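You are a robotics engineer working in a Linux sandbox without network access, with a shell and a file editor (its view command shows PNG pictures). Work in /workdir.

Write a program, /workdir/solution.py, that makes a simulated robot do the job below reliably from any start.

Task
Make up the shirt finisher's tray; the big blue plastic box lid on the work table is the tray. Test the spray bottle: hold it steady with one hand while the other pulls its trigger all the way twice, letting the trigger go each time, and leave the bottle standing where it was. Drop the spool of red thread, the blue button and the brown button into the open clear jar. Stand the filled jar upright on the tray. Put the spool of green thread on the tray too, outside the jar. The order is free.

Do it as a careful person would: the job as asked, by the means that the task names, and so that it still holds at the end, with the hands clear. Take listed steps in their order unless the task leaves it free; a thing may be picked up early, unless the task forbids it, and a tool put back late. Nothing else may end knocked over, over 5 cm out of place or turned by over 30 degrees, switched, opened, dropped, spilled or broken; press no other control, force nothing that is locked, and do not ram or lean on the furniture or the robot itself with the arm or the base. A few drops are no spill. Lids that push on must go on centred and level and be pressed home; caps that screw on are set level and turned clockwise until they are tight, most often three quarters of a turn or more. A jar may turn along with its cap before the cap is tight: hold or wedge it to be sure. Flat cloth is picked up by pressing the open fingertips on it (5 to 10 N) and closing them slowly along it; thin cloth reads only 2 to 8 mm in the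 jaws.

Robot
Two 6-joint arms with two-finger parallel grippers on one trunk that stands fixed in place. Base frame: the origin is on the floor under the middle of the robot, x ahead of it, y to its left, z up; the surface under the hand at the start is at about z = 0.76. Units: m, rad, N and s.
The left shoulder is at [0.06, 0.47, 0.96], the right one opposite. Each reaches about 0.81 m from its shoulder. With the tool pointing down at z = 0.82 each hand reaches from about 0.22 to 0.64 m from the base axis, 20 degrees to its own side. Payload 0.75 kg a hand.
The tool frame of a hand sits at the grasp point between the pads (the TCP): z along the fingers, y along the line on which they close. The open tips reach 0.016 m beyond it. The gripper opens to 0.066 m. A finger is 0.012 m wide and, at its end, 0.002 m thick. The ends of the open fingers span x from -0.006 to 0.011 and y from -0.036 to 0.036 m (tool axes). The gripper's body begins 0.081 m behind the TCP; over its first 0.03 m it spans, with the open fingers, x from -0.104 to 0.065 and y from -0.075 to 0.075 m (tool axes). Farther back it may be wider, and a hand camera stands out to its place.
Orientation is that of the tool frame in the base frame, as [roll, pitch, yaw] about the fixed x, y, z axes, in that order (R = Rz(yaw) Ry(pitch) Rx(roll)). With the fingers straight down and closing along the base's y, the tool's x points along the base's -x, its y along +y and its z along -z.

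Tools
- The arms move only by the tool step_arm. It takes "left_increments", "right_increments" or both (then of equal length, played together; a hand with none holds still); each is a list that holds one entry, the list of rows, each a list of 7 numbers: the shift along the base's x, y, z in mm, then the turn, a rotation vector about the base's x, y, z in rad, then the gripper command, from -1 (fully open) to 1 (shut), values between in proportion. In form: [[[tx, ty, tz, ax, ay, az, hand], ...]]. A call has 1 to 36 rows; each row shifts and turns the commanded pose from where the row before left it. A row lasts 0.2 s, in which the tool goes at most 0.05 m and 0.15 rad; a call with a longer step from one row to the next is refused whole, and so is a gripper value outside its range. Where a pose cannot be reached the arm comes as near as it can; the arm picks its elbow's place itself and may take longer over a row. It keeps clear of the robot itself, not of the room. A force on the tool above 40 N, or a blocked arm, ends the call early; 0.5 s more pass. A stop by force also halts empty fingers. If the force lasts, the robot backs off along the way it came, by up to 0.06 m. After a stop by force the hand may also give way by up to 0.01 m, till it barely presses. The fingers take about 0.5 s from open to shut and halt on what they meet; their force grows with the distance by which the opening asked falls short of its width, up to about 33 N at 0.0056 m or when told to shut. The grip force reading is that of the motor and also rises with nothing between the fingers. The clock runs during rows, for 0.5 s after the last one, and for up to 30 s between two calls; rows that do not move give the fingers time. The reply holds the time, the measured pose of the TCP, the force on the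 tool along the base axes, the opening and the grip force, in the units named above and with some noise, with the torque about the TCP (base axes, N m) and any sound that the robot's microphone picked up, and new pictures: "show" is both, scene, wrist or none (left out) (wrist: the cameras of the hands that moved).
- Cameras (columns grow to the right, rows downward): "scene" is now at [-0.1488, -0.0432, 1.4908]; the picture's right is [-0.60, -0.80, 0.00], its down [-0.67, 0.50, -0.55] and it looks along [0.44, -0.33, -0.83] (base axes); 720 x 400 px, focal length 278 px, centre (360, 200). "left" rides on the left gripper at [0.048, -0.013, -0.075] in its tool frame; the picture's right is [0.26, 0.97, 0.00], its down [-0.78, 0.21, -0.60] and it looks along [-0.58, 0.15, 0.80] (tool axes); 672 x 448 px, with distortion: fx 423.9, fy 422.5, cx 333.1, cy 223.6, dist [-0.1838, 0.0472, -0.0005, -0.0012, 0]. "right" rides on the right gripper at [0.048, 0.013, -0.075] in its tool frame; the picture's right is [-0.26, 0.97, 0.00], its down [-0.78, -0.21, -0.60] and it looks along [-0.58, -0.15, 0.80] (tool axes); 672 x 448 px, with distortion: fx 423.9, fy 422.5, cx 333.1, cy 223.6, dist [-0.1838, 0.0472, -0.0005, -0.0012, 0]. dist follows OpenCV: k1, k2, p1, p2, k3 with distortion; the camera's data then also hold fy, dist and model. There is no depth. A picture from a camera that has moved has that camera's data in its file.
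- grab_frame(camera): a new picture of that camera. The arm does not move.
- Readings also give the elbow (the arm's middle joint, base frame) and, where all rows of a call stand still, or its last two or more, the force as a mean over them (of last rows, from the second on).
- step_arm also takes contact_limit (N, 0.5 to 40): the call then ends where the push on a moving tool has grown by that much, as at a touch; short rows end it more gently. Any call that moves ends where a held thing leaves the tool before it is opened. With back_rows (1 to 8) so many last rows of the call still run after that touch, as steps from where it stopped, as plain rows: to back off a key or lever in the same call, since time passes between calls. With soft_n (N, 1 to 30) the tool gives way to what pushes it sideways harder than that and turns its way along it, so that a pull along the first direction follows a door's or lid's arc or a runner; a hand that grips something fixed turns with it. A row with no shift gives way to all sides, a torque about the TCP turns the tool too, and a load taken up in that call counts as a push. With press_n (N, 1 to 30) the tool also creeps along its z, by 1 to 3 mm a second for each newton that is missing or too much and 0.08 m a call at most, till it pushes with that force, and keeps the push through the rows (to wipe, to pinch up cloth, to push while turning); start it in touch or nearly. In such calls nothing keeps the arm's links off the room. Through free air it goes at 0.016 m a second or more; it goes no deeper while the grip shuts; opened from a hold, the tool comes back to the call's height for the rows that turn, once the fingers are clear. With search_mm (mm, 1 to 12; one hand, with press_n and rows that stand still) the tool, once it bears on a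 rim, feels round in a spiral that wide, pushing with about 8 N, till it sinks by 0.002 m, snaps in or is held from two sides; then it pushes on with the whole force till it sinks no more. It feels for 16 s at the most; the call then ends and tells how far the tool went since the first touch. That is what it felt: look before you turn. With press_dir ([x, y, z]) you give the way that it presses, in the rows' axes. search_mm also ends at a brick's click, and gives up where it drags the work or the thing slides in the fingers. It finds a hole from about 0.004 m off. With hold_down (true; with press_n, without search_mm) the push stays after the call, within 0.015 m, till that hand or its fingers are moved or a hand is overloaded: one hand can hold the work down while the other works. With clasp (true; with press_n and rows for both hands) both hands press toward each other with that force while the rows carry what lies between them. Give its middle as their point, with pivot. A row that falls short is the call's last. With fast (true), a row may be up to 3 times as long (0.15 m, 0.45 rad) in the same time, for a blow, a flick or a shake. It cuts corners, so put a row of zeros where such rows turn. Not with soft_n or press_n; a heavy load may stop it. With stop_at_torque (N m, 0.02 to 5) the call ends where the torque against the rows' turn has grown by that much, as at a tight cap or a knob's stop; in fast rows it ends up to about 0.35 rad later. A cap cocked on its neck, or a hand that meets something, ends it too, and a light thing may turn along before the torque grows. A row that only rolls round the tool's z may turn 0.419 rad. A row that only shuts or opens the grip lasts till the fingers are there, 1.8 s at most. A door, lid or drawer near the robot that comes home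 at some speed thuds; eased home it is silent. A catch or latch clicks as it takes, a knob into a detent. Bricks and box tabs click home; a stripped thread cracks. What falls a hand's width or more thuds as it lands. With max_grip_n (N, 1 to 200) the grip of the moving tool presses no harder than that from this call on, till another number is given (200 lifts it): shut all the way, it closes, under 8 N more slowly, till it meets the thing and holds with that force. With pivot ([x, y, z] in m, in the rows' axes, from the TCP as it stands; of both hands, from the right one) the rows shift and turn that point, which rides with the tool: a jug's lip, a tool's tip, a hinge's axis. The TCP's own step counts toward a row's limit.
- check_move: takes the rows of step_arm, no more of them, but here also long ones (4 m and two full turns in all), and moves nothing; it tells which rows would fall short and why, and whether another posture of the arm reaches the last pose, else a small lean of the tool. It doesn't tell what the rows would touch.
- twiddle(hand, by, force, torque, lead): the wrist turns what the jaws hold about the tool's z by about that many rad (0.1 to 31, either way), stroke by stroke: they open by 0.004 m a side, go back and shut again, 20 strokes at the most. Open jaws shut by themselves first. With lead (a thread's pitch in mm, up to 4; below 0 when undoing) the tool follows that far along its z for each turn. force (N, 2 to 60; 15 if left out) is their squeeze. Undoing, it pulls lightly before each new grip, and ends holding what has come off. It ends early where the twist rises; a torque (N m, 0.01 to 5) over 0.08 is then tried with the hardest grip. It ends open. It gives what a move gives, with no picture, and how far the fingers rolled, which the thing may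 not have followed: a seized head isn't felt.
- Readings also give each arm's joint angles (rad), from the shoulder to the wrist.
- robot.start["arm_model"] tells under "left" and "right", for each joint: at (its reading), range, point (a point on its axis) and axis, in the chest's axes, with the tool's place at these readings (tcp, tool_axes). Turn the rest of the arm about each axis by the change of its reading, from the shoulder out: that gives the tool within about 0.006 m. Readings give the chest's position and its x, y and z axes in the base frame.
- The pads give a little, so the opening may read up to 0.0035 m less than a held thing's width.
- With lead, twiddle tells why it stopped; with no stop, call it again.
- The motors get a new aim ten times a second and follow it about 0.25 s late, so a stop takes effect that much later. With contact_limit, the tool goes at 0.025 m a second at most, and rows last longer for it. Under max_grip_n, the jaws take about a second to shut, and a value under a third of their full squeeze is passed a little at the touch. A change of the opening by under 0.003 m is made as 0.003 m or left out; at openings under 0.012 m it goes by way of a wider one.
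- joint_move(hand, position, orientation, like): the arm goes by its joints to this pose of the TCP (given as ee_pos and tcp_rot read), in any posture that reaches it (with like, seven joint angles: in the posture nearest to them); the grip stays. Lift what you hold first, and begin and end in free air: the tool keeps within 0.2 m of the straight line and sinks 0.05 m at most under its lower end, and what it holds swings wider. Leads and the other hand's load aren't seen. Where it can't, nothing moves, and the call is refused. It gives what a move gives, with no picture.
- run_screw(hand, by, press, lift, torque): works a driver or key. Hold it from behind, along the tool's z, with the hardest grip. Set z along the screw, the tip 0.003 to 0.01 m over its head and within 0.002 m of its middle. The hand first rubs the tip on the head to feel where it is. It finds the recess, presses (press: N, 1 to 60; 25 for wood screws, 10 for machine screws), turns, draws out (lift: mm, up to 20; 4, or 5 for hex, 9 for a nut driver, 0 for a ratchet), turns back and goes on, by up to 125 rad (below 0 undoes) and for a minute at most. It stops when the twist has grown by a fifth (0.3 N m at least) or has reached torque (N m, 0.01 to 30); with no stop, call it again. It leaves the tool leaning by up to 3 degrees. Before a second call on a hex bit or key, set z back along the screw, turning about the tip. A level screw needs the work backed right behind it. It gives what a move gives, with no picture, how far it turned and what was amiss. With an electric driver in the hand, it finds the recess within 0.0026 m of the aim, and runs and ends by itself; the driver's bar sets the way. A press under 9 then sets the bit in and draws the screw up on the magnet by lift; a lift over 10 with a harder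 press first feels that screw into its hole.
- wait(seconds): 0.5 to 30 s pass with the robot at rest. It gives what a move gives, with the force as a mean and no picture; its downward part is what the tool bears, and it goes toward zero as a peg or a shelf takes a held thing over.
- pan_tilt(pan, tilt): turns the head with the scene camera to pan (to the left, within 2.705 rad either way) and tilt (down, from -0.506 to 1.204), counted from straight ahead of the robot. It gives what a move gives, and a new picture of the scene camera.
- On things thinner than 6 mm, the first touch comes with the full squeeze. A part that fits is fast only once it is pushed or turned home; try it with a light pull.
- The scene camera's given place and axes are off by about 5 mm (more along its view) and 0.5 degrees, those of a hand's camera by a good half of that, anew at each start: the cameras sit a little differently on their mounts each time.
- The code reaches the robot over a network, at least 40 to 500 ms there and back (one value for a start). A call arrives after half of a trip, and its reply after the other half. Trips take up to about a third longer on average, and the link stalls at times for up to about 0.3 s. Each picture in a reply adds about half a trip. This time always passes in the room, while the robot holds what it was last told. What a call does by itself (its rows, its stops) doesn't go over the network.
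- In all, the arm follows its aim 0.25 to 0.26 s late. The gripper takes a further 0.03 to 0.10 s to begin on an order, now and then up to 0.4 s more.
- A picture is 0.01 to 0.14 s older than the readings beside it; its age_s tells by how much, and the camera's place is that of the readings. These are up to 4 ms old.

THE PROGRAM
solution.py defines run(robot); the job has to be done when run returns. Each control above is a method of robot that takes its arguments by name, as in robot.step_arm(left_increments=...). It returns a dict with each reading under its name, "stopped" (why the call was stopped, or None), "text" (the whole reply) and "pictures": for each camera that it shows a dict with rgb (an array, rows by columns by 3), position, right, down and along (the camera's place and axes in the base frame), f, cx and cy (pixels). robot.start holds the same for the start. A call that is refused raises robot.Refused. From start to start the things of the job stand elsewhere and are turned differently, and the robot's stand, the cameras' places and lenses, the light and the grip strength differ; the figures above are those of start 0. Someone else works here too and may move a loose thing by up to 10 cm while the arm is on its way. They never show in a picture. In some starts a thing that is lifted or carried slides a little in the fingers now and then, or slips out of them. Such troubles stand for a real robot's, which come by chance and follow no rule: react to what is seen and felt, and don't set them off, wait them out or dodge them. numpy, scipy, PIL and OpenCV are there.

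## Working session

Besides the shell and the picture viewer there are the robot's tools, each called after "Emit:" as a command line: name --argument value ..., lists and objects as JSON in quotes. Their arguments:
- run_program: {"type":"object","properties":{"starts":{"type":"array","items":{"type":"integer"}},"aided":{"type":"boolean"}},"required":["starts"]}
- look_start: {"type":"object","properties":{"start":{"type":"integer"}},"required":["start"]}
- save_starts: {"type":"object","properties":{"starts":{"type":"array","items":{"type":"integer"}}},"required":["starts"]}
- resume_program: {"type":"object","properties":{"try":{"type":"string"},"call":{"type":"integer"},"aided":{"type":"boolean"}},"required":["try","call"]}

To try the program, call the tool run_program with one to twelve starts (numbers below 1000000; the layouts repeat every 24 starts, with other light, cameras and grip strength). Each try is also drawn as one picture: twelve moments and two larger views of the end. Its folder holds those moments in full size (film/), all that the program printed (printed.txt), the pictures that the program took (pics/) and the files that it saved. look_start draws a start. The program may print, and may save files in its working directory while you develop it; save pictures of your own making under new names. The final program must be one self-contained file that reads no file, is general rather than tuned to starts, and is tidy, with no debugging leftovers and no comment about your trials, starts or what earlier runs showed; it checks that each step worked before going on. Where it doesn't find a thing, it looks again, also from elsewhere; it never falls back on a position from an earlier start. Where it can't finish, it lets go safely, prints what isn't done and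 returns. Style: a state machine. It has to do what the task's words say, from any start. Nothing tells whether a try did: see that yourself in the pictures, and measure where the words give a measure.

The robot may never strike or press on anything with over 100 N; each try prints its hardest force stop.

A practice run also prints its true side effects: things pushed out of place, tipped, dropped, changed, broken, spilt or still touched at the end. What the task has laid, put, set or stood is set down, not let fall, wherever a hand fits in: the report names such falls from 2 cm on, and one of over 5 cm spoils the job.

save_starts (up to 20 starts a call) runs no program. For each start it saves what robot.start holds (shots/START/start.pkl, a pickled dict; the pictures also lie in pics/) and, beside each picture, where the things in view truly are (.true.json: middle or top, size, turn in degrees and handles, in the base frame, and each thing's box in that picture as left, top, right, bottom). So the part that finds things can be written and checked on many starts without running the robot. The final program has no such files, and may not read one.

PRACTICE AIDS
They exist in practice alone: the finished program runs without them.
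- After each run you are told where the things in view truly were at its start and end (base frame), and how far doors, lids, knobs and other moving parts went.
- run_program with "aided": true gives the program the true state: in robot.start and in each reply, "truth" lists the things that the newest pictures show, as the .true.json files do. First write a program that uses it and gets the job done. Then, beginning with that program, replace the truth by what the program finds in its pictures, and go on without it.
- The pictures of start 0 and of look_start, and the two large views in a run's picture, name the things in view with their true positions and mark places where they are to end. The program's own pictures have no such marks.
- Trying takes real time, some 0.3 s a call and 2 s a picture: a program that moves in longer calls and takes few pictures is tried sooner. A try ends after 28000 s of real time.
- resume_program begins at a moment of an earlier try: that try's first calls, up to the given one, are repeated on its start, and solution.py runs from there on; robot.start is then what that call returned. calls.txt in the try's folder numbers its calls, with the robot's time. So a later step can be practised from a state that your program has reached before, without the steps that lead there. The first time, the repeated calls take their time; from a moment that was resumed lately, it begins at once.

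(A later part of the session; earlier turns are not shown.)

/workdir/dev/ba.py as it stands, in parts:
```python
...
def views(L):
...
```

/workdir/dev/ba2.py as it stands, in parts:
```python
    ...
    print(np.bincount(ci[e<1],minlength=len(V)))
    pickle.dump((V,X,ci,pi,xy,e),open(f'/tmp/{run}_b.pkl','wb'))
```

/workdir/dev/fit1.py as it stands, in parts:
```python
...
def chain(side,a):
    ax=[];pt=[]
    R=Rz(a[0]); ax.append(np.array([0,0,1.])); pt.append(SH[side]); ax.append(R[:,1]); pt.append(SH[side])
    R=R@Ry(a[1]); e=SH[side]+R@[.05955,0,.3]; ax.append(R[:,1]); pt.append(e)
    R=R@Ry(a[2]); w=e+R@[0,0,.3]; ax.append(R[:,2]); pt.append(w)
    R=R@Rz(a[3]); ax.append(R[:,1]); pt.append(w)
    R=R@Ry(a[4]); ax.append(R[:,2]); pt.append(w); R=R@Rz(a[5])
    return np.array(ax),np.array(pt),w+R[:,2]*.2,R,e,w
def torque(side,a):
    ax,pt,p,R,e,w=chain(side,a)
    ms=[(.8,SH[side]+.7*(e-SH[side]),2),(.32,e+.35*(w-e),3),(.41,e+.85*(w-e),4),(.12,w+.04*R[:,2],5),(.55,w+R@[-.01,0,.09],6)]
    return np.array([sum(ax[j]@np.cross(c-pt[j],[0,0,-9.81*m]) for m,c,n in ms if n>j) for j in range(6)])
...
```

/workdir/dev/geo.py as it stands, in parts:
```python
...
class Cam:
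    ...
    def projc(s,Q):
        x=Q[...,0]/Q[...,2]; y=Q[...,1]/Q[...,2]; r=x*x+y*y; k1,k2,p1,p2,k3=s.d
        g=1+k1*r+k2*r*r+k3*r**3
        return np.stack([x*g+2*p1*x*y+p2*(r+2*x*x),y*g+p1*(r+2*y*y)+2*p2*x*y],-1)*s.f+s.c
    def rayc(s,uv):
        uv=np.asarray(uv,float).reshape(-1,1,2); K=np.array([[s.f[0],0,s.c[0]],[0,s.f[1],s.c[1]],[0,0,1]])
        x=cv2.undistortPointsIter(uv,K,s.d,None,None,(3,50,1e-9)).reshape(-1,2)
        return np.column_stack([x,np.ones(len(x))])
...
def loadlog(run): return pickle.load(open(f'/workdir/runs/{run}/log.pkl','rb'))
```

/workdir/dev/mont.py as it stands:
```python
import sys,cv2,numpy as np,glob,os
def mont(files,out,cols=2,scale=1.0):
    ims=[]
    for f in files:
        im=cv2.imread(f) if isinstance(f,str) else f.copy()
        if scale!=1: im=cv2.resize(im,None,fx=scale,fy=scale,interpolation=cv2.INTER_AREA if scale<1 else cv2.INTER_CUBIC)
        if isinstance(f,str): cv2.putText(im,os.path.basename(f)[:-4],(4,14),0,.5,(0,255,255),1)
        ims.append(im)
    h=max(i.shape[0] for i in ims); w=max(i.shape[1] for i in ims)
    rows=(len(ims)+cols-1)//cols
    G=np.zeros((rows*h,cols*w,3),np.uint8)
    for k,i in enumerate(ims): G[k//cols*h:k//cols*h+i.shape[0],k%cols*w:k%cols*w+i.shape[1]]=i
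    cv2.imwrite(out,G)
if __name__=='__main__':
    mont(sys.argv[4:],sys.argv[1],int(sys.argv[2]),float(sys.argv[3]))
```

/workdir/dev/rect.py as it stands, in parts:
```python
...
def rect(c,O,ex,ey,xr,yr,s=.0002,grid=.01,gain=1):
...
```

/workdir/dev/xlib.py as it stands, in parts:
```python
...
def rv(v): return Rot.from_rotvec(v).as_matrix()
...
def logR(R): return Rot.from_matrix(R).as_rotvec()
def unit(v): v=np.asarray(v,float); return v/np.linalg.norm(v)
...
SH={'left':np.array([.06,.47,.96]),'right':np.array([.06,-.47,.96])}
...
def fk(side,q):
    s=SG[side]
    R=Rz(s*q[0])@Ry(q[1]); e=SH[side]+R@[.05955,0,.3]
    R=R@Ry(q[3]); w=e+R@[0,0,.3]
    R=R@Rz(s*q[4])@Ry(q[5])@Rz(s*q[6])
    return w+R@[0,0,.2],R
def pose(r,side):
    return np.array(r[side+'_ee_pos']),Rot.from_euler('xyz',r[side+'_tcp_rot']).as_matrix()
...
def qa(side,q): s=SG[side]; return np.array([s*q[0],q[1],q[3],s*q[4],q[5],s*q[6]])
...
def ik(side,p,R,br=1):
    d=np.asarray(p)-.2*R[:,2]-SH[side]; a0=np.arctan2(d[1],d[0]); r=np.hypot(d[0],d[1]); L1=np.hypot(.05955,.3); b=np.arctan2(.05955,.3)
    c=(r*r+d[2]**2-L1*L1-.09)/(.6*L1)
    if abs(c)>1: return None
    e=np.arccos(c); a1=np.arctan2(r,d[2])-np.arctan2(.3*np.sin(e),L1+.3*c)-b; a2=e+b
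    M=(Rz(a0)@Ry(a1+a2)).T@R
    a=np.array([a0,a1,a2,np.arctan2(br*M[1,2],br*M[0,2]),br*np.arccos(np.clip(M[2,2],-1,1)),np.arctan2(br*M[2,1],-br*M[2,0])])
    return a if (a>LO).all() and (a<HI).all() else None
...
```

View /workdir/dev/m.png

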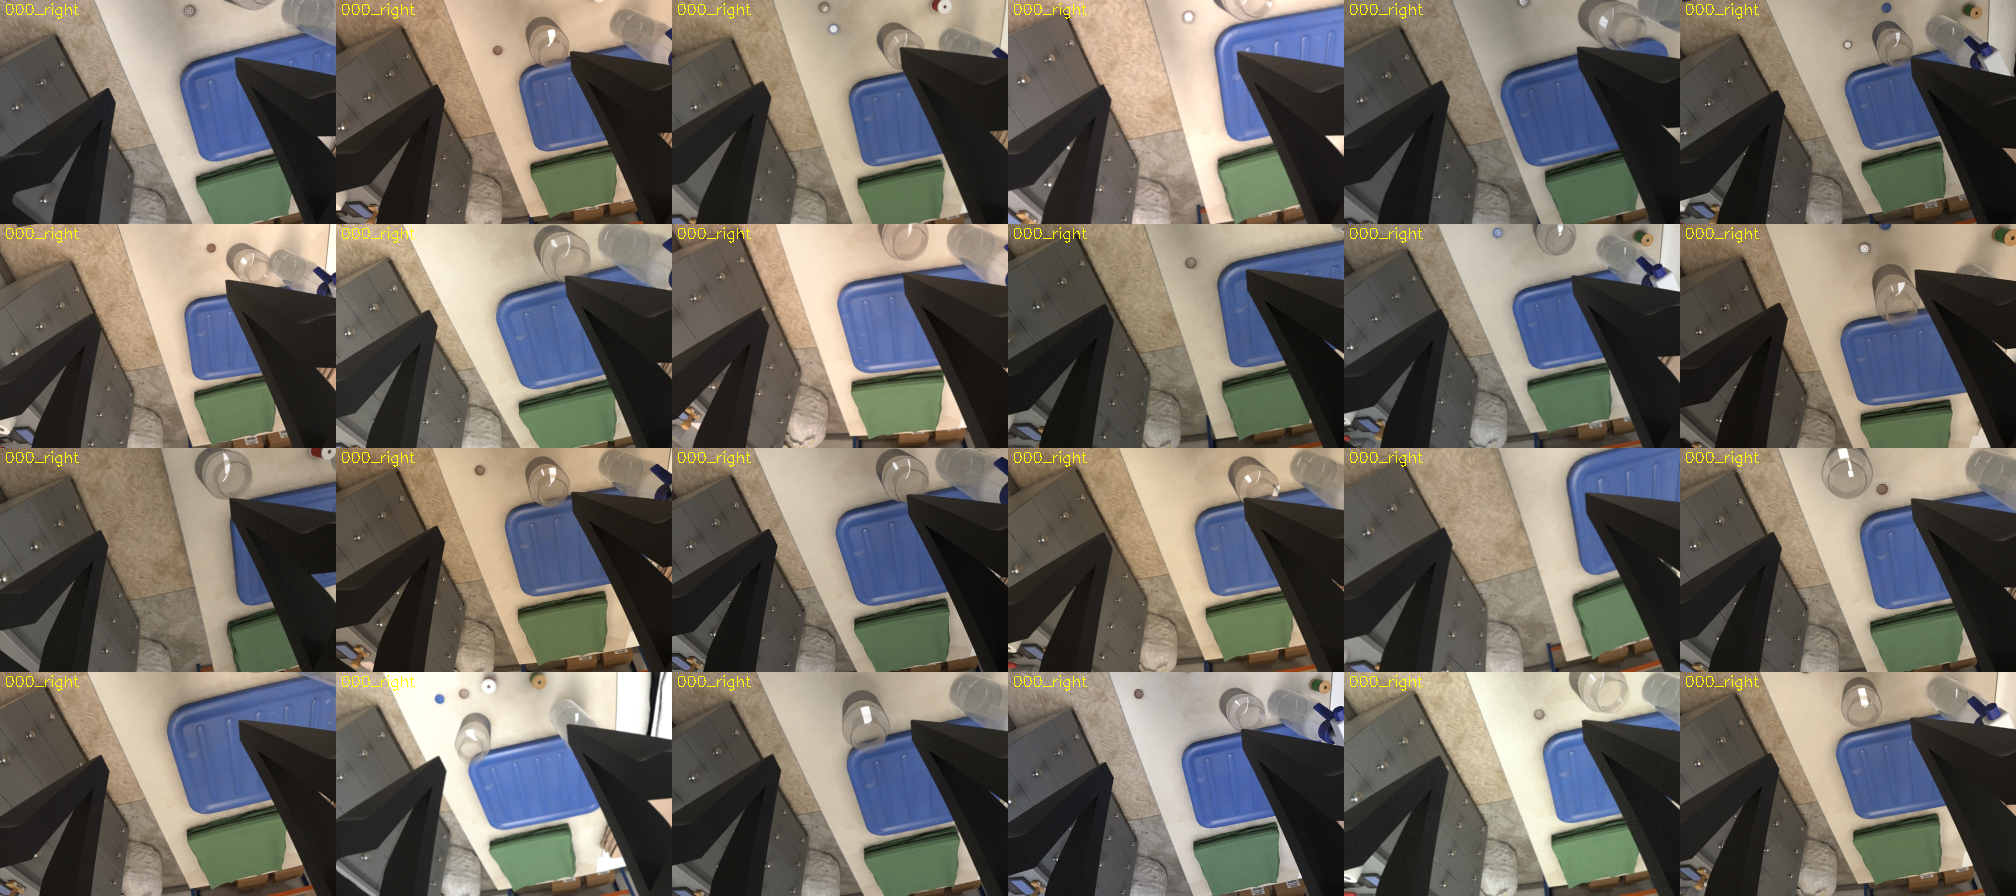

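```bash
cd /workdir/dev && cat > t7.py <<'E'
from ba2 import *
for side in ('right','left'):
  for s in range(24):
    r=pickle.load(open(f'/workdir/shots/{s}/start.pkl','rb'))
    c=Cam(r['pictures'][side]); p,R=pose(r,side); pf,Rf=fk(side,r[side+'_joint angles'])
    print(side,s,'mount',((c.p-p)@R*1000).round(1),np.degrees(logR(R.T@c.R)).round(1),'fk',((pf-p)*1000).round(1),np.degrees(logR(Rf@R.T)).round(2),c.f,c.c)
    if s==5: break
L=loadlog('005_start0')
E=[]
for n,k,r in L:
    if 'left_ee_pos' in r:
        p,R=pose(r,'right'); pf,Rf=fk('right',r['right_joint angles']); E.append(np.r_[(pf-p)*1000,logR(Rf@R.T)*1000])
print(np.mean(E,0),np.std(E,0))
print(L[0][2]['pictures']['right']['right'],L[0][2]['pictures']['right']['position'])
E
python3 t7.py; python3 fit1.py 005_start0 005_start1 | grep -A1 off+mount | grep -v compl; grep '^S' ../runs/006_start0/printed.txt | cut -c1-140
```

```text
right 0 mount [ 48.1  13.5 -74.4] [-25.6 -33.4 100.9] fk [0.2 0.1 0.1] [ 0.03 -0.01 -0.03] [423.9 422.5] [333.1 223.6]
right 1 mount [ 48.3  13.5 -74.1] [-25.6 -33.4 100.8] fk [-0.1  0.1  0. ] [0.02 0.02 0.02] [423.9 422.5] [333.1 223.6]
right 2 mount [ 48.2  13.3 -74.4] [-25.7 -33.4 100.8] fk [0.2 0.1 0.3] [ 0.03 -0.03  0.05] [423.9 422.5] [333.1 223.6]
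right 3 mount [ 48.3  13.3 -73.8] [-25.8 -33.4 100.8] fk [-0.1 -0.1 -1. ] [-0.04  0.19  0.01] [423.9 422.5] [333.1 223.6]
right 4 mount [ 48.6  13.3 -73.9] [-25.8 -33.4 100.8] fk [-0.2  0.  -0.7] [-0.06  0.01  0.14] [423.9 422.5] [333.1 223.6]
right 5 mount [ 48.2  13.4 -73.9] [-25.6 -33.3 100.9] fk [ 0.1 -0.  -0.5] [-0.06  0.13 -0.02] [423.9 422.5] [333.1 223.6]
left 0 mount [ 47.8 -13.  -76.1] [-31.1 -24.   72.5] fk [-0.2 -0.  -0. ] [-0.04 -0.03 -0.08] [423.9 422.5] [333.1 223.6]
left 1 mount [ 47.6 -12.9 -76.1] [-31.1 -24.   72.4] fk [-0.   0.2 -0.1] [ 0.03  0.02 -0.08] [423.9 422.5] [333.1 223.6]
left 2 mount [ 47.8 -13.2 -76.1] [-31.2 -23.9  72.5] fk [-0.   0.2 -0.1] [ 0.02  0.02 -0.01] [423.9 422.5] [333.1 223.6]
left 3 mount [ 47.8 -12.9 -76.1] [-31.2 -24.   72.5] fk [-0.2  0.2 -0.2] [0.02 0.02 0.03] [423.9 422.5] [333.1 223.6]
left 4 mount [ 47.7 -12.8 -76.2] [-31.2 -24.   72.5] fk [-0.3 -0.   0.1] [-0.03  0.02 -0.04] [423.9 422.5] [333.1 223.6]
left 5 mount [ 48.  -13.2 -76.1] [-31.  -23.9  72.5] fk [ 0.   0.  -0.2] [-0.06  0.03 -0.02] [423.9 422.5] [333.1 223.6]
[-0.1757  0.0665 -0.1836  0.1819  0.2491  1.3166] [0.2109 0.247  0.2383 1.3205 0.9444 1.1075]
[ 0.2572  0.9664 -0.0062] [ 0.3073 -0.3396  1.1536]
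005_start0 right off+mount rms [0.37 0.34 0.31] [0.06 0.04 0.03] off [-1.23 -0.15 -0.23  2.18  1.64  1.12] mount [ 5.4 -2.1 -5.9] [ 0.01 -0.08  0.06] 
--
005_start0 left off+mount rms [0.43 0.3  0.39] [0.05 0.03 0.04] off [ 0.21 -0.25  0.21 -1.91 -2.02 -2.28] mount [ 2.5 -2.  -1.5] [ 0.08 -0.07 -0.02] 
--
005_start1 right off+mount rms [0.83 0.69 0.56] [0.08 0.07 0.04] off [ 0.48 -0.16 -0.24 -0.88  0.06  0.75] mount [ 0.7 -1.5 -2.1] [-0.1  -0.11  0.06] 
--
005_start1 left off+mount rms [0.3  0.26 0.3 ] [0.04 0.04 0.02] off [ 1.09 -0.64  0.42 -1.98  1.07  1.84] mount [-0.3 -1.9 -0.4] [-0.11 -0.43  0.05] 
S 0.006 [  1.5 -16.9   1.6   8.3   9.8  -2.7] [0.1, -1.3, 6.6] [-0.23, 0.37, 0.09]
S 0.012 [ 7.9 -9.7  0.6 14.  12.9  7.9] [-6.9, -4.8, 0.8] [0.1, -0.38, 0.08]
S 0.018 [15.  -3.7  3.1 20.3 16.6 14.9] [-9.9, -4.4, -0.8] [0.11, -0.39, -0.01]
S 0.024 [18.8  2.1  9.8 29.2 26.6 21. ] [-8.8, -4.6, 0.8] [0.06, -0.19, 0.05]
S 0.03 [20.8  4.7 10.5 38.6 25.9 18.8] [-10.3, -5.8, -0.3] [0.09, -0.38, 0.1]
S 0.036 [32.1 12.  18.3 38.5 33.  30.4] [-8.9, -7.0, -0.7] [0.2, -0.37, 0.0]
S 0.03 [29.3 12.2 18.9 38.2 35.6 25.9] [-9.8, -2.6, -1.7] [0.2, -0.39, -0.04]
S 0.024 [22.1 11.1 18.2 35.3 32.3 13.5] [4.7, 3.4, 1.5] [-0.09, 0.39, -0.06]
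S 0.018 [16.5 12.1 17.2 31.1 32.2 12.6] [5.7, 4.7, -1.2] [-0.03, 0.27, -0.07]
S 0.012 [15.9 11.1  7.9 16.4 23.5 12.5] [9.4, 6.7, -2.1] [-0.13, 0.43, -0.09]
S 0.006 [ 8.2  7.1  3.2 15.  20.8  6.7] [10.3, 6.1, -3.2] [-0.13, 0.37, -0.07]
S 0.0 [ 5.3 -0.7 -3.3  6.1 13.8  1.6] [10.6, 6.4, -3.1] [-0.13, 0.4, -0.1]
S -0.006 [-5.  -4.1 -5.   3.6 11.4 -6. ] [10.7, 7.1, -2.6] [-0.13, 0.44, -0.08]
S -0.012 [ -8.8 -12.4 -13.8  -5.2   1.3 -16.9] [11.1, 6.2, -2.7] [-0.09, 0.39, -0.08]
S -0.018 [-16.7 -15.7 -18.1  -7.8  -1.  -23. ] [10.5, 6.7, -3.7] [-0.13, 0.44, -0.1]
S -0.024 [-22.2 -19.  -22.5 -17.5 -11.9 -24.8] [10.8, 6.4, -3.5] [-0.05, 0.27, -0.07]
S -0.03 [-34.  -26.4 -29.4 -16.7 -15.5 -44.1] [11.4, 6.2, -3.3] [-0.11, 0.38, -0.09]
S -0.036 [-39.6 -30.8 -32.7 -18.4 -19.8 -49.5] [9.9, 6.0, -3.9] [-0.04, 0.32, -0.11]
S -0.03 [-39.7 -30.9 -33.7 -18.5 -20.7 -49.5] [11.5, 3.0, -2.4] [-0.11, 0.43, -0.02]
S -0.024 [-31.7 -29.7 -32.8 -18.6 -20.9 -42.4] [6.6, 1.2, -4.3] [-0.07, 0.03, 0.08]
S -0.018 [-27.2 -31.3 -33.7  -9.6 -17.2 -37.2] [-1.8, -2.6, -5.5] [0.08, -0.39, 0.09]
S -0.012 [-18.  -30.3 -26.6  -7.7  -6.9 -20.4] [-5.7, -4.8, -4.5] [0.16, -0.38, 0.0]
S -0.006 [-10.3 -27.4 -16.9  -1.1   1.4 -17.2] [-9.1, -5.4, 0.5] [0.1, -0.41, 0.12]
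S -0.0 [ -5.9 -22.3 -11.5   5.3   6.2  -9.1] [-9.9, -6.0, -0.1] [0.01, -0.2, 0.1]
S 0.006 [ -2.8 -17.3  -9.2  13.3   4.8  -9.3] [-9.1, -6.3, -0.9] [0.04, -0.34, 0.05]
S 0.012 [  7.2 -10.5  -1.3  16.5  14.    2.6] [-8.7, -6.2, -0.4] [0.22, -0.36, 0.0]
S 0.018 [12.9 -2.6  9.8 22.7 24.3  9.4] [-8.6, -6.1, -0.9] [0.2, -0.36, -0.01]
S 0.024 [16.6  0.1  9.7 29.5 22.6 15.5] [-7.5, -5.4, 0.6] [0.06, -0.25, 0.08]
S 0.03 [22.5 12.8 18.5 32.7 32.6 19.6] [-10.1, -5.2, -0.6] [0.1, -0.42, 0.12]
S 0.036 [29.  13.9 20.  39.7 35.  28.6] [-8.2, -5.3, -0.2] [0.1, -0.35, 0.1]
S 0.016 [17.  12.2 13.7 24.7 25.5 12.2] [8.2, 6.3, -1.2] [-0.12, 0.4, -0.1]
S -0.004 [ -4.1  -3.5 -10.6   6.9   0.3  -9.3] [11.9, 5.5, -2.6] [-0.1, 0.43, -0.09]
S -0.024 [-28.1 -21.4 -28.5 -10.3 -17.  -37.6] [11.2, 6.1, -3.7] [-0.11, 0.39, -0.07]
S 0.016 [10.9 -4.7  1.9 20.1 18.4  9. ] [-9.6, -6.6, -0.8] [0.09, -0.35, 0.09]
S 0.056 [55.  29.3 33.9 56.7 49.4 56.2] [-9.2, -5.3, 0.5] [0.1, -0.31, 0.03]
S 0.052 [50.6 30.3 34.5 57.5 51.3 49.3] [-9.6, -3.8, -0.9] [0.17, -0.38, 0.04]
S 0.048 [46.5 29.7 34.7 57.2 52.3 44.5] [-5.0, -0.9, 0.5] [0.03, -0.01, -0.02]
S 0.044 [43.9 31.  35.6 53.1 49.  42.3] [3.6, 2.8, 2.0] [-0.13, 0.37, -0.04]
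S 0.04 [41.3 30.4 35.1 47.4 48.3 36.4] [6.4, 3.6, 1.0] [-0.09, 0.39, -0.09]
S 0.036 [34.9 29.7 32.8 47.1 47.  30.2] [5.2, 3.8, -0.3] [-0.13, 0.37, -0.04]
S 0.032 [31.4 30.  27.2 42.2 36.  29.5] [8.7, 5.6, -1.3] [-0.1, 0.38, -0.09]
S 0.028 [24.6 28.9 19.9 40.2 32.2 16.8] [11.5, 5.9, -4.2] [-0.1, 0.41, -0.08]
S 0.024 [19.9 25.9 18.5 37.2 32.9 12. ] [11.3, 6.5, -3.6] [-0.14, 0.39, -0.05]
STOPPED stopped in row 10 (right hand): the force on the tool changed by as much as was asked; the commanded pose now lies on the row's line
STOPPED stopped in row 1 (right hand): the force on the tool passed its limit at 53 N (the readings are from after the stop); the commanded 
```

```bash
cd /workdir/dev && cat > t8.py <<'E'
from ba2 import *
from mont import mont
L=loadlog('006_start0'); V=[c for c in views(L) if c.side=='right'][1:]
print([c.gap for c in V])
ims=[]
for k in (0,3,5,6):
    c=V[k]; im=(255*(c.rgb/255.)**.45).astype(np.uint8)[...,::-1]; im=cv2.resize(im,None,fx=1.5,fy=1.5,interpolation=cv2.INTER_CUBIC)
    for x in range(0,672,50): cv2.line(im,(int(x*1.5),0),(int(x*1.5),672),(0,255,255),1); cv2.putText(im,str(x),(int(x*1.5),10),0,.4,(0,0,255))
    for y in range(0,448,50): cv2.line(im,(0,int(y*1.5)),(1008,int(y*1.5)),(0,255,255),1); cv2.putText(im,str(y),(0,int(y*1.5)),0,.4,(0,0,255))
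    ims.append(im)
mont(ims,'m.png',2)
# apex of the fingers
for c in V:
    m=c.rgb.max(2)<95; m[:, :130]=0; m=cv2.morphologyEx(m.astype(np.uint8),cv2.MORPH_OPEN,np.ones((2,2)))
    n,lab,st,_=cv2.connectedComponentsWithStats(m); out=[]
    for i in range(1,n):
        if st[i,4]>8000:
            y,x=np.where(lab==i); k=np.argmin(y-.3*x*(1 if x.mean()<350 else -1)); out.append((x[k],y[k]))
    print(c.gap,out)
E
python3 t8.py
```

```text
[0.066, 0.0529, 0.043, 0.0329, 0.023, 0.0131, 0.0, 0.0131, 0.0329, 0.063, 0.066]
0.066 [(np.int64(473), np.int64(116)), (np.int64(218), np.int64(178))]
0.0529 [(np.int64(445), np.int64(122)), (np.int64(240), np.int64(172))]
0.043 [(np.int64(426), np.int64(126)), (np.int64(258), np.int64(167))]
0.0329 [(np.int64(405), np.int64(130)), (np.int64(277), np.int64(163))]
0.023 [(np.int64(389), np.int64(134)), (np.int64(295), np.int64(158))]
0.0131 [(np.int64(309), np.int64(154))]
0.0 [(np.int64(339), np.int64(146))]
0.0131 [(np.int64(309), np.int64(154))]
0.0329 [(np.int64(405), np.int64(130)), (np.int64(277), np.int64(163))]
0.063 [(np.int64(468), np.int64(117)), (np.int64(223), np.int64(176))]
0.066 [(np.int64(474), np.int64(116)), (np.int64(218), np.int64(178))]
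```

View /workdir/dev/m.png

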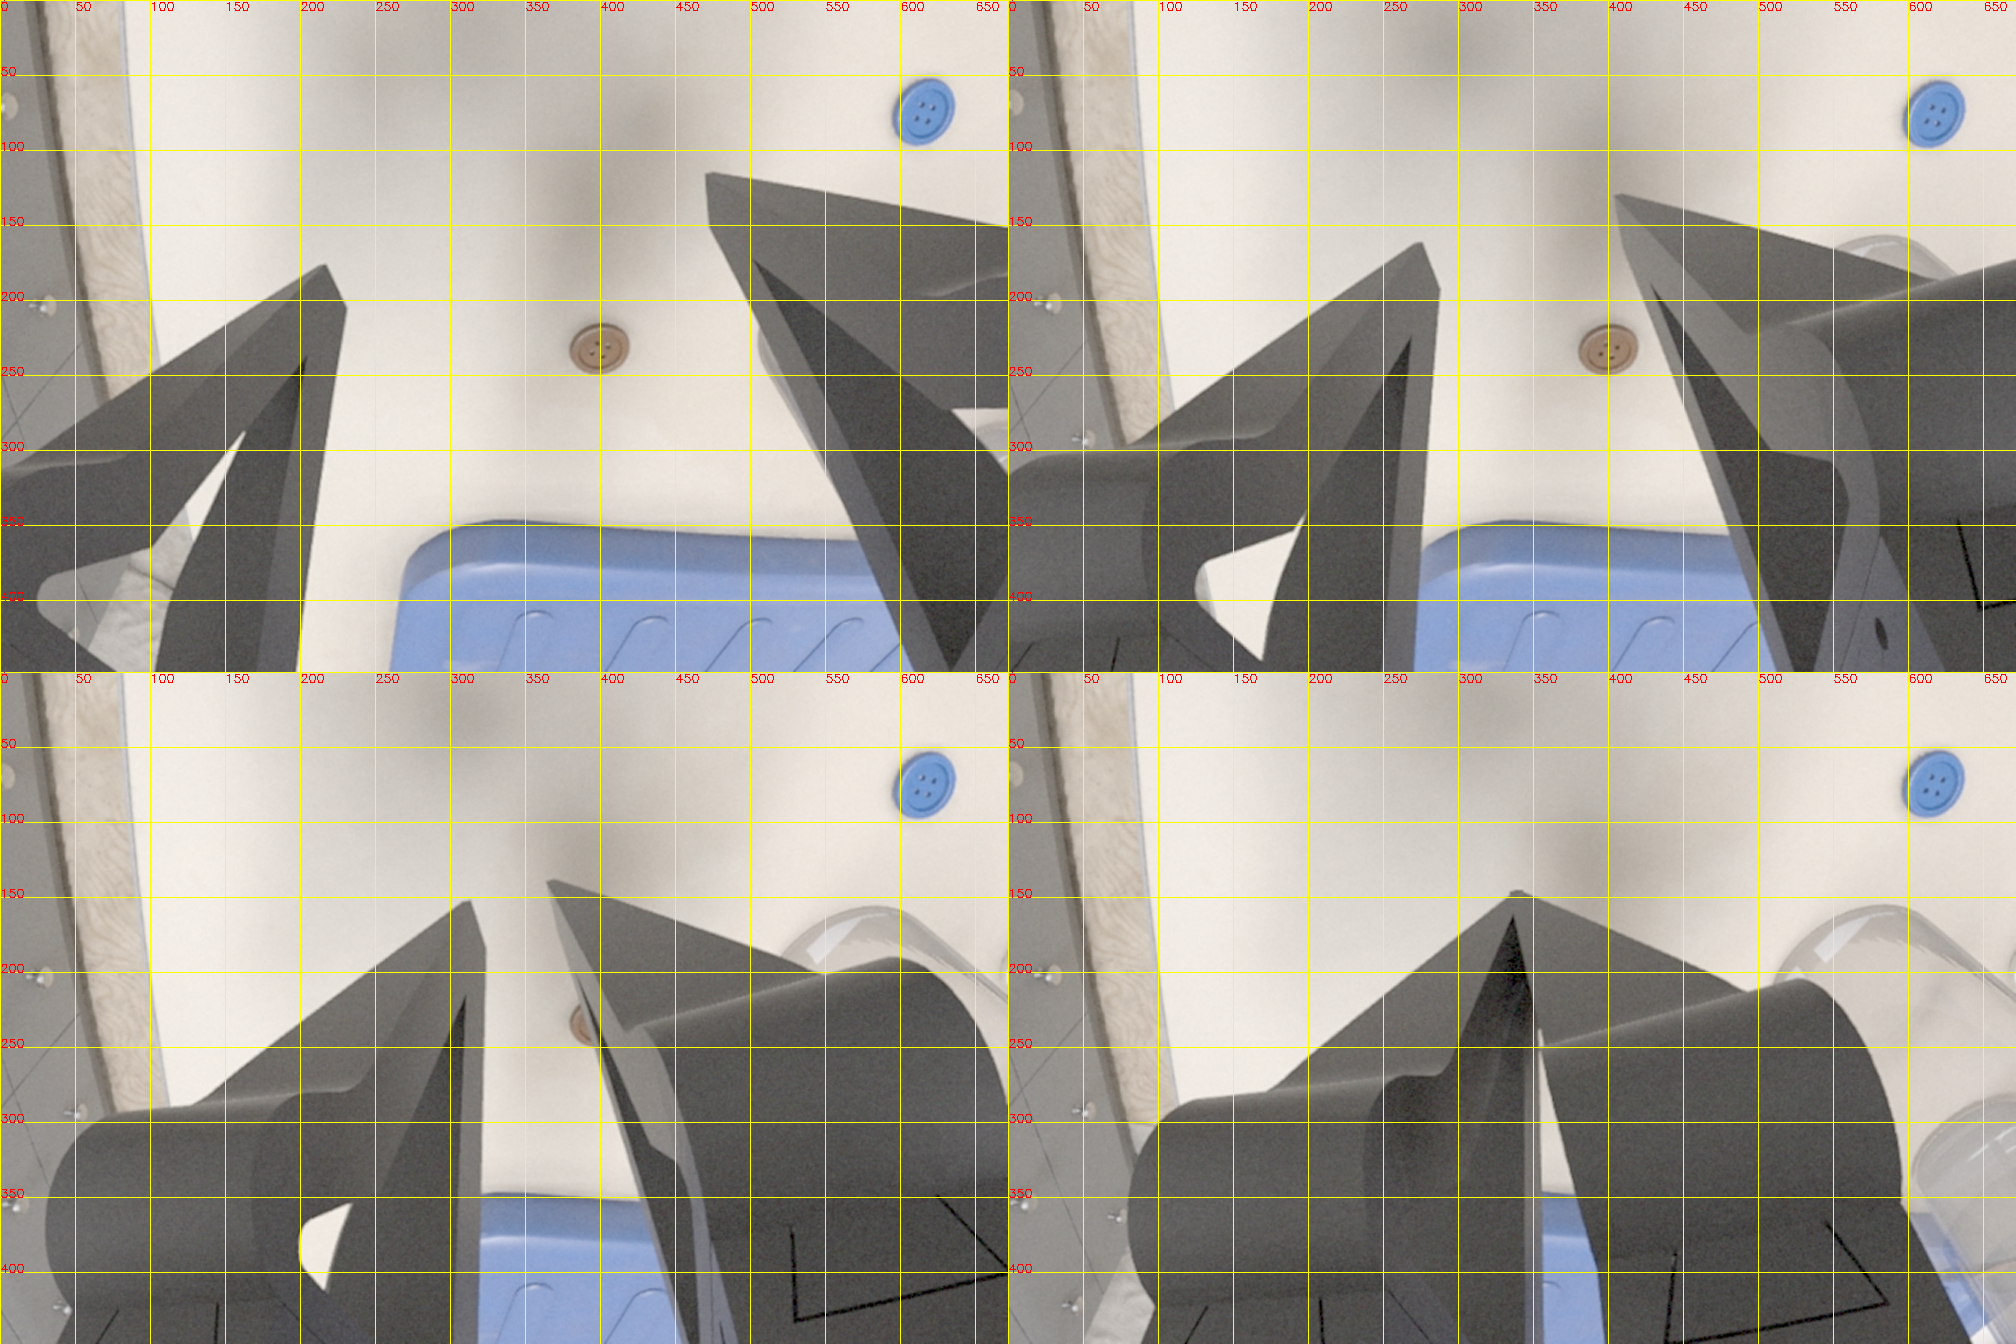

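```bash
cd /workdir/dev && cat > t9.py <<'E'
from ba2 import *
L=loadlog('006_start0'); V=[c for c in views(L) if c.side=='right'][1:]
c=V[0]; Rm=c.tR.T@c.R; pm=np.array([48.3+5.4,13.4-2.1,-74.1-5.9])
def tri(obs,sg):
    A=np.zeros((3,3));b=np.zeros(3)
    for u,v,g in obs:
        d=unit(Rm@c.rayc([u,v])[0]); M=np.eye(3)-np.outer(d,d); A+=M; b+=M@(pm-[0,sg*g/2,0])
    return np.linalg.solve(A,b).round(1)
for n,sg,o in [('apexA',-1,[(217,176.5,66),(275,162,33),(313,152,13)]),('cornerA',-1,[(230.5,206,66),(288,192,33),(324,183,13)]),('kinkA',-1,[(100,305,66),(180,288,33),(235,278,13)]),('hole',-1,[(203,238,66),(268,224,33),(310,214,13)]),
  ('bulgeA',-1,[(30,370,13),(80,360,0)]),('apexB',1,[(471,116,66),(404,130,33),(364,139,13)]),('bulgeB',1,[(595,190,13),(535,203,0)]),('kinkB',1,[(500,222,33),(425,237,13)])]:
    print(n,tri(o,sg))
# lines: intersect with the inner face plane y=+-gap/2
def onplane(u,v,y):
    d=Rm@c.rayc([u,v])[0]; return (pm+d*(y-pm[1])/d[1]).round(1)
print([onplane(*p,-33) for p in [(217,176.5),(230.5,206),(197,448),(100,305),(165,448),(100,363),(25,400)]])
print([onplane(*p,33) for p in [(471,116),(473.5,150),(610,448),(615,197)]])
# apex in all starts, nominal mount
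for side in ('right','left'):
  P=[]
  for s in range(24):
    r=pickle.load(open(f'/workdir/shots/{s}/start.pkl','rb')); c=Cam(r['pictures'][side]); p,R=pose(r,side)
    if s==0: print(side,((c.p-p)@R),logR(R.T@c.R))
E
python3 t9.py
```

```text
apexA [ 7.9  0.3 16. ]
cornerA [-0.9  0.9 14.5]
kinkA [ 13.1  -8.9 -32.3]
hole [ 2.3 -1.2 -2.9]
bulgeA [ 29.7 -18.7 -59.4]
apexB [ 8.7  0.6 14.8]
bulgeB [ 26.6  25.1 -45.9]
kinkB [ 17.5   7.6 -36.8]
[array([  7.5, -33. ,  16.7]), array([ -2.1, -33. ,  16.2]), array([-14.4, -33. , -46.2]), array([ 19.7, -33. , -40.5]), array([ -5. , -33. , -50.6]), array([ 15. , -33. , -47.4]), array([ 22.9, -33. , -58.3])]
[array([ 9.7, 33. , 12.3]), array([ 0.2, 33. , 13. ]), array([ -6.4,  33. , -58.9]), array([ 26.4,  33. , -47.6])]
right [ 0.0481  0.0135 -0.0744] [-0.4464 -0.5824  1.761 ]
left [ 0.0478 -0.013  -0.0761] [-0.5424 -0.4186  1.2652]
```

```bash
cd /workdir/dev && cat > t10.py <<'E'
from rect import *
V=pickle.load(open('005_start0_true.pkl','rb'))
sc=[]
for k,c in enumerate(V):
    Q=(np.array([.17,-.2,.83])-c.p2)@c.R2; uv=c.projc(Q)
    if Q[2]>.1 and np.hypot(*Q[:2])<Q[2]*.8 and 100<uv[0]<580 and 20<uv[1]<250: sc.append(k)
print(sc)
mont([rect(V[k],[0,0,z],[0,-1,0],[1,0,0],(-.1,.5),(.05,.3),s=.001,grid=.05,gain=1.6) for k in sc[:4] for z in (.76,.80,.833)],'m.png',3)
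E
python3 t10.py
```

```text
[2, 4, 10, 20, 22, 25, 26, 30, 35, 38, 41, 42, 43, 49, 50, 51]
```

View /workdir/dev/m.png

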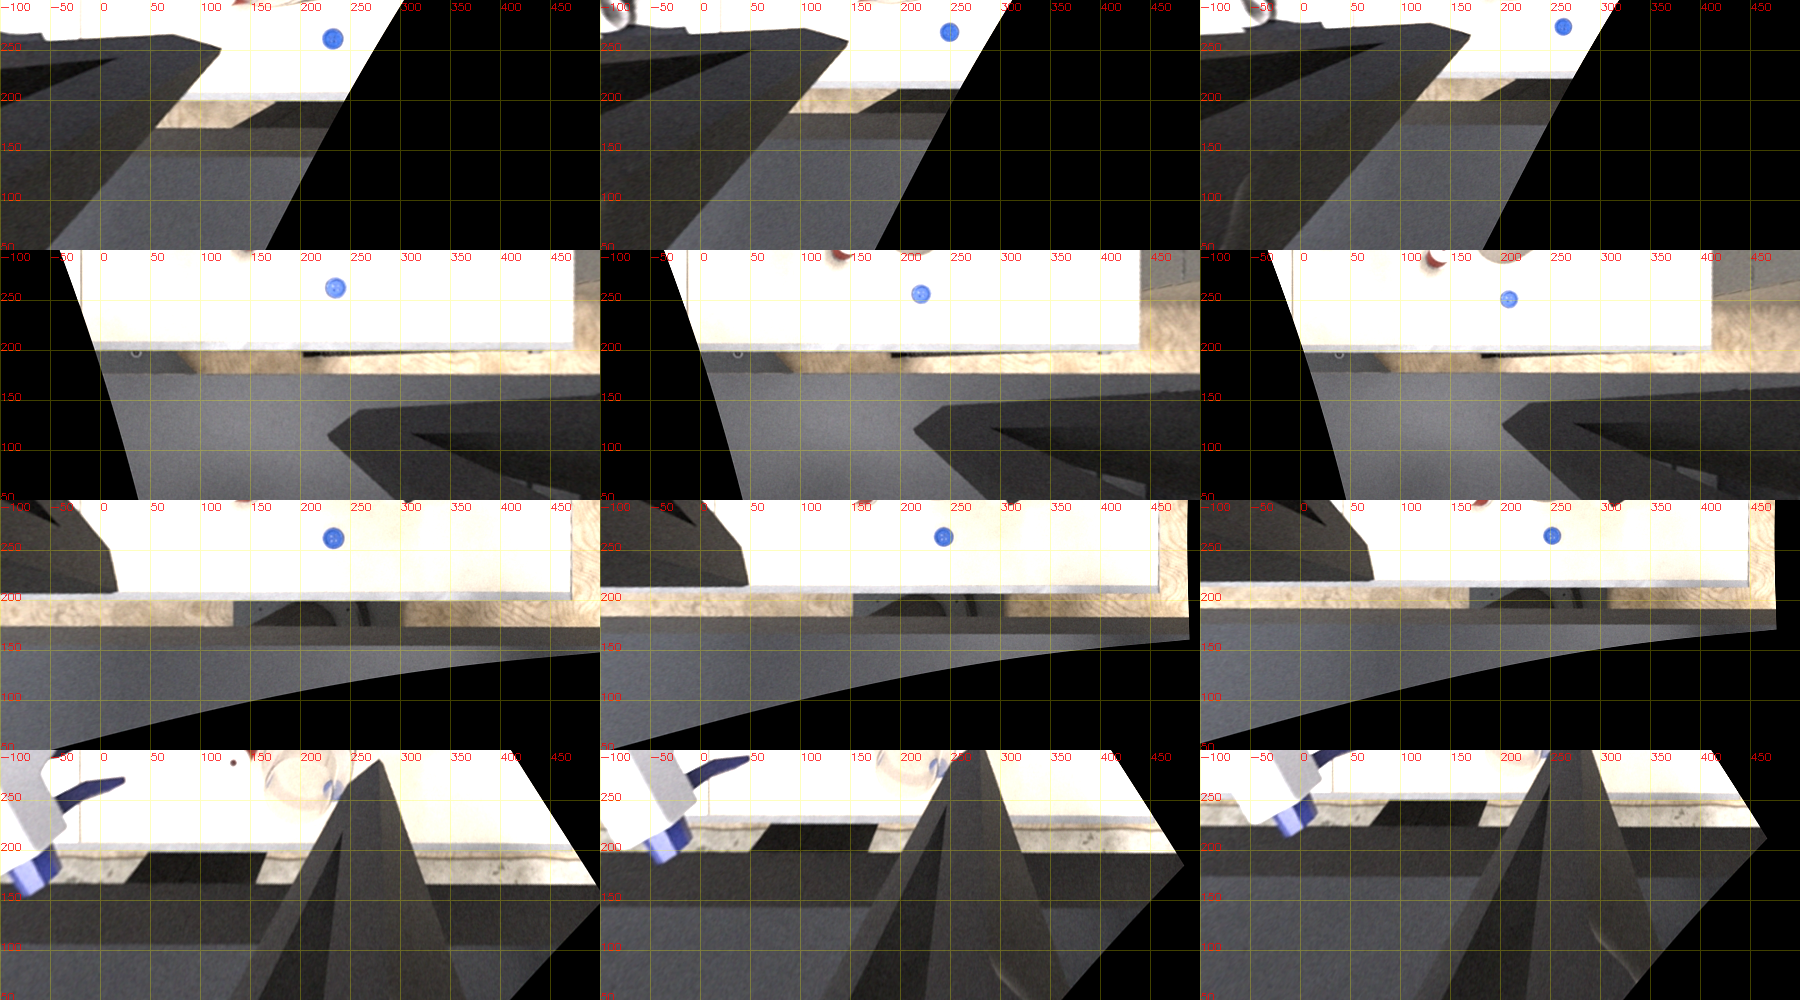

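```bash
cd /workdir/dev && ls /tmp/*.pkl; cat > t11.py <<'E'
from ba2 import *
from mont import mont
ims=[]
for run in ('005_start0','005_start1'):
    V,X,ci,pi,xy,e=pickle.load(open(f'/tmp/{run}_b.pkl','rb'))
    n=np.bincount(pi[e<.8],minlength=len(X)); X=X[n>=3]
    im=np.full((900,1000,3),255,np.uint8)
    px=lambda x,y:(int(500-y*500),int(800-x*500))
    for v in np.arange(-1,1.61,.1):
        cv2.line(im,px(v,-1),px(v,1),(220,220,220)); cv2.line(im,px(-.2,v),px(1.6,v),(220,220,220)); cv2.putText(im,'%.1f'%v,px(v,1),0,.4,(0,0,0)); cv2.putText(im,'%.1f'%v,px(-.15,v),0,.4,(0,0,0))
    for x,y,z in X[np.argsort(X[:,2])]:
        if z<.74: c=(200,200,200)
        elif z<.79: c=(0,200,0)
        elif z<.84: c=(255,150,0)
        elif z<.92: c=(255,0,0)
        elif z<1.02: c=(255,0,255)
        else: c=(0,0,255)
        cv2.circle(im,px(x,y),2,c,-1)
    ims.append(im)
mont(ims,'m.png',2)
E
python3 t11.py
```

```text
/tmp/005_start0.pkl
/tmp/005_start0_b.pkl
/tmp/005_start1.pkl
/tmp/005_start1_b.pkl
```

View /workdir/dev/m.png

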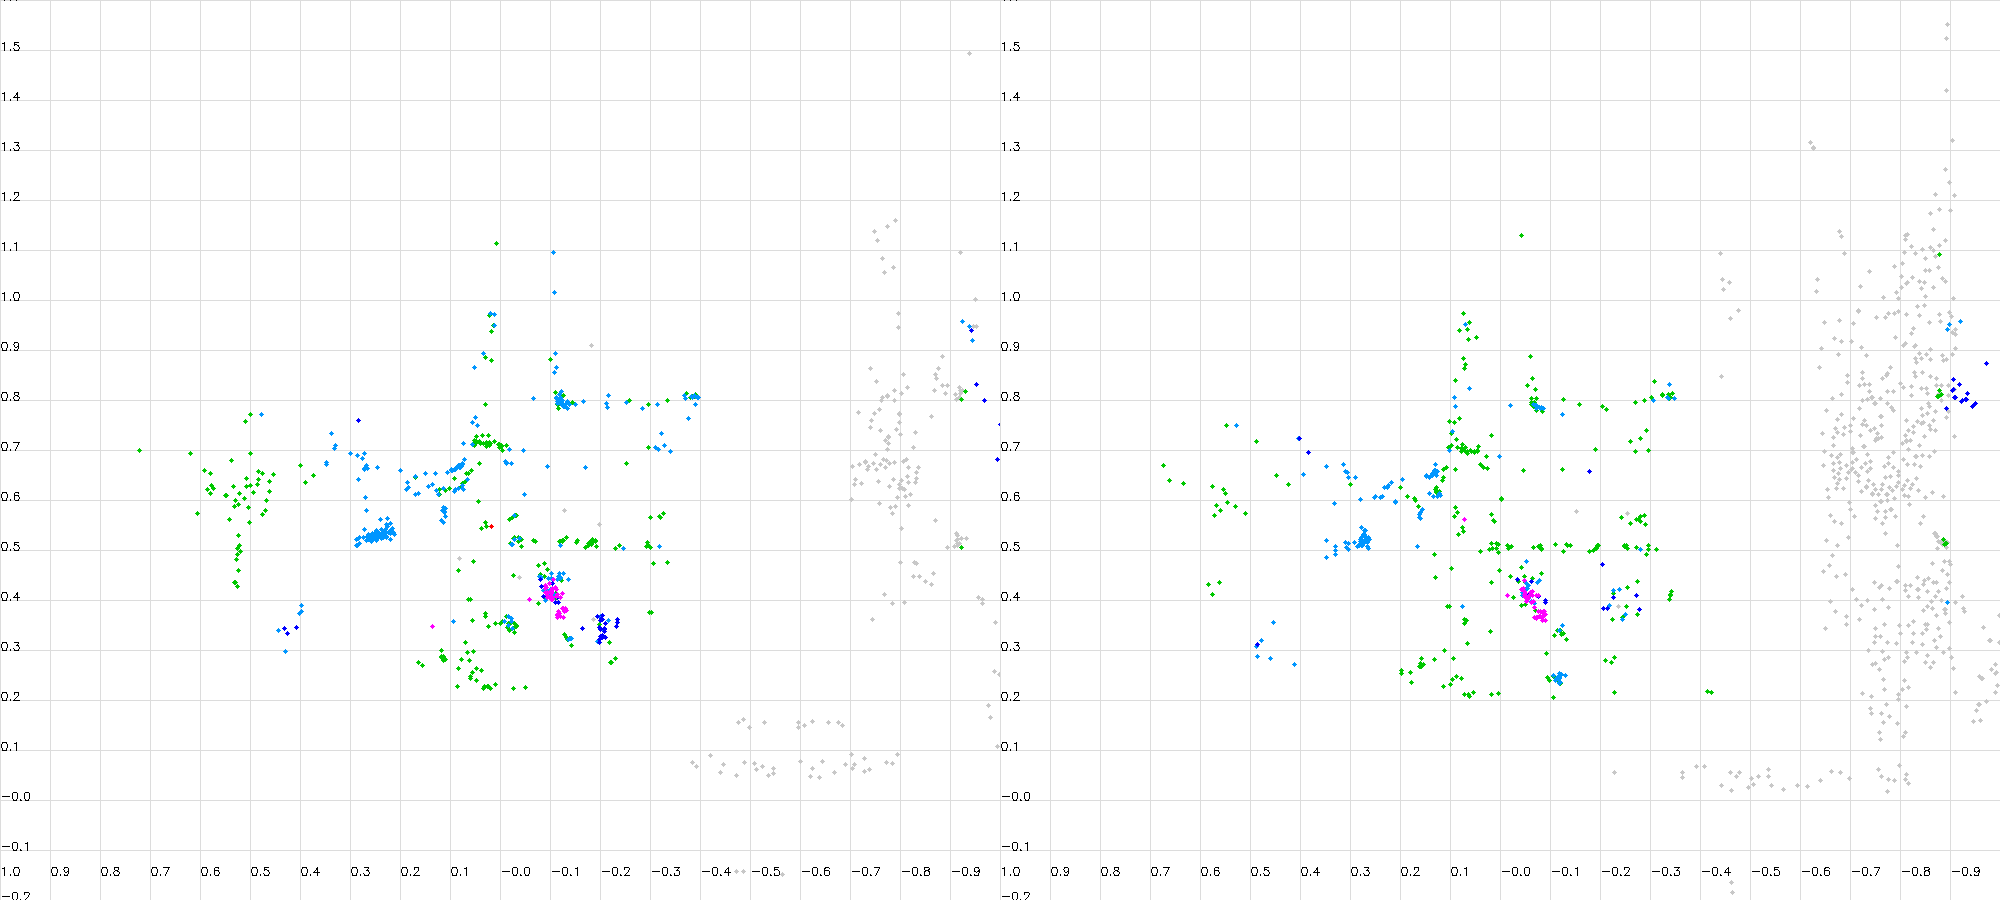

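```bash
cd /workdir/dev && cat > t12.py <<'E'
import sys; sys.argv=['x']
from fit1 import *
D=[]
for run in ('005_start0','005_start1'):
    L=loadlog(run); prev={}
    for n,k,r in L:
        if n!='step_arm': continue
        for side in ('left','right'):
            if side+'_increments' not in k: continue
            rows=np.array(k[side+'_increments'][0])
            if np.abs(rows[-1,:6]).max()>1e-9: continue
            p,R=k['cmd'][side]; a=ik(side,p,R); 
            if a is None: continue
            mv=[x for x in rows if np.abs(x[:6]).max()>1e-9]
            if len(mv)<2: continue
            pp,RR=p.copy(),R.copy()
            for x in mv[::-1][:2]: pp=pp-x[:3]/1000; RR=rv(-x[3:6])@RR
            b=ik(side,pp,RR)
            if b is None: continue
            q=qa(side,r[side+'_joint angles']); ax,pt,P,RT,e,w=chain(side,q); rad=np.array([np.cos(q[0]),np.sin(q[0]),0])
            D.append(np.r_[(a-q)*1000,(a-b)*1000,torque(side,q),(w-SH[side])@rad,(P-SH[side])@rad,(P-e)@rad,(w-e)@rad,(e-SH[side])@rad,side=='left'])
D=np.array(D); print(D.shape)
for j in range(6):
    k=np.abs(D[:,6+j])>6; d=D[k]; s=np.sign(d[:,6+j]); g=d[:,12+j]
    for name,A in (('g',np.c_[s*0+1,s,g,s*np.abs(g)]),('g2',np.c_[s,g,s*np.abs(g)]),('c',np.c_[s*0+1,s])):
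        x=np.linalg.lstsq(A,d[:,j],rcond=None)[0]; print(j,name,x.round(2),(A@x-d[:,j]).std().round(2),k.sum(),g.min().round(2),g.max().round(2))
for j,c in ((1,[18,19,22]),(2,[20,21])):
    A=D[:,c]; x=np.linalg.lstsq(A,D[:,12+j],rcond=None)[0]; print(x,(A@x-D[:,12+j]).std())
E
python3 t12.py
```

```text
(152, 24)
0 g [0.84 0.95 0.   0.  ] 5.72 132 0.0 0.0
0 g2 [0.86 0.   0.  ] 5.72 132 0.0 0.0
0 c [0.84 0.95] 5.72 132 0.0 0.0
1 g [-1.12 10.71 -2.43  0.4 ] 9.43 138 1.75 7.39
1 g2 [11.07 -2.63  0.35] 9.44 138 1.75 7.39
1 c [-13.24  11.15] 10.2 138 1.75 7.39
2 g [  94.14 -151.99  -27.87   48.18] 15.36 131 2.88 3.56
2 g2 [-161.65    0.92   50.68] 15.78 131 2.88 3.56
2 c [5.81 3.59] 16.95 131 2.88 3.56
3 g [ -1.45   5.2  -16.2  -10.63] 10.3 128 -0.43 0.2
3 g2 [  5.25 -11.28  -9.31] 10.31 128 -0.43 0.2
3 c [-0.7  4.8] 10.45 128 -0.43 0.2
4 g [ -3.35   4.73 -37.03  -6.33] 11.73 128 -0.12 0.22
4 g2 [  3.71 -55.43  -1.25] 11.83 128 -0.12 0.22
4 c [-5.    5.45] 12.04 128 -0.12 0.22
5 g [  -0.89    1.58 -516.91 -109.3 ] 6.26 152 -0.02 0.02
5 g2 [   1.62 -551.96 -104.91] 6.27 152 -0.02 0.02
5 c [-2.62  0.53] 7.75 152 -0.02 0.02
[8.9081 2.3362 7.8732] 0.020647337872140927
[2.4049 8.7987] 0.02299486362229658
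```

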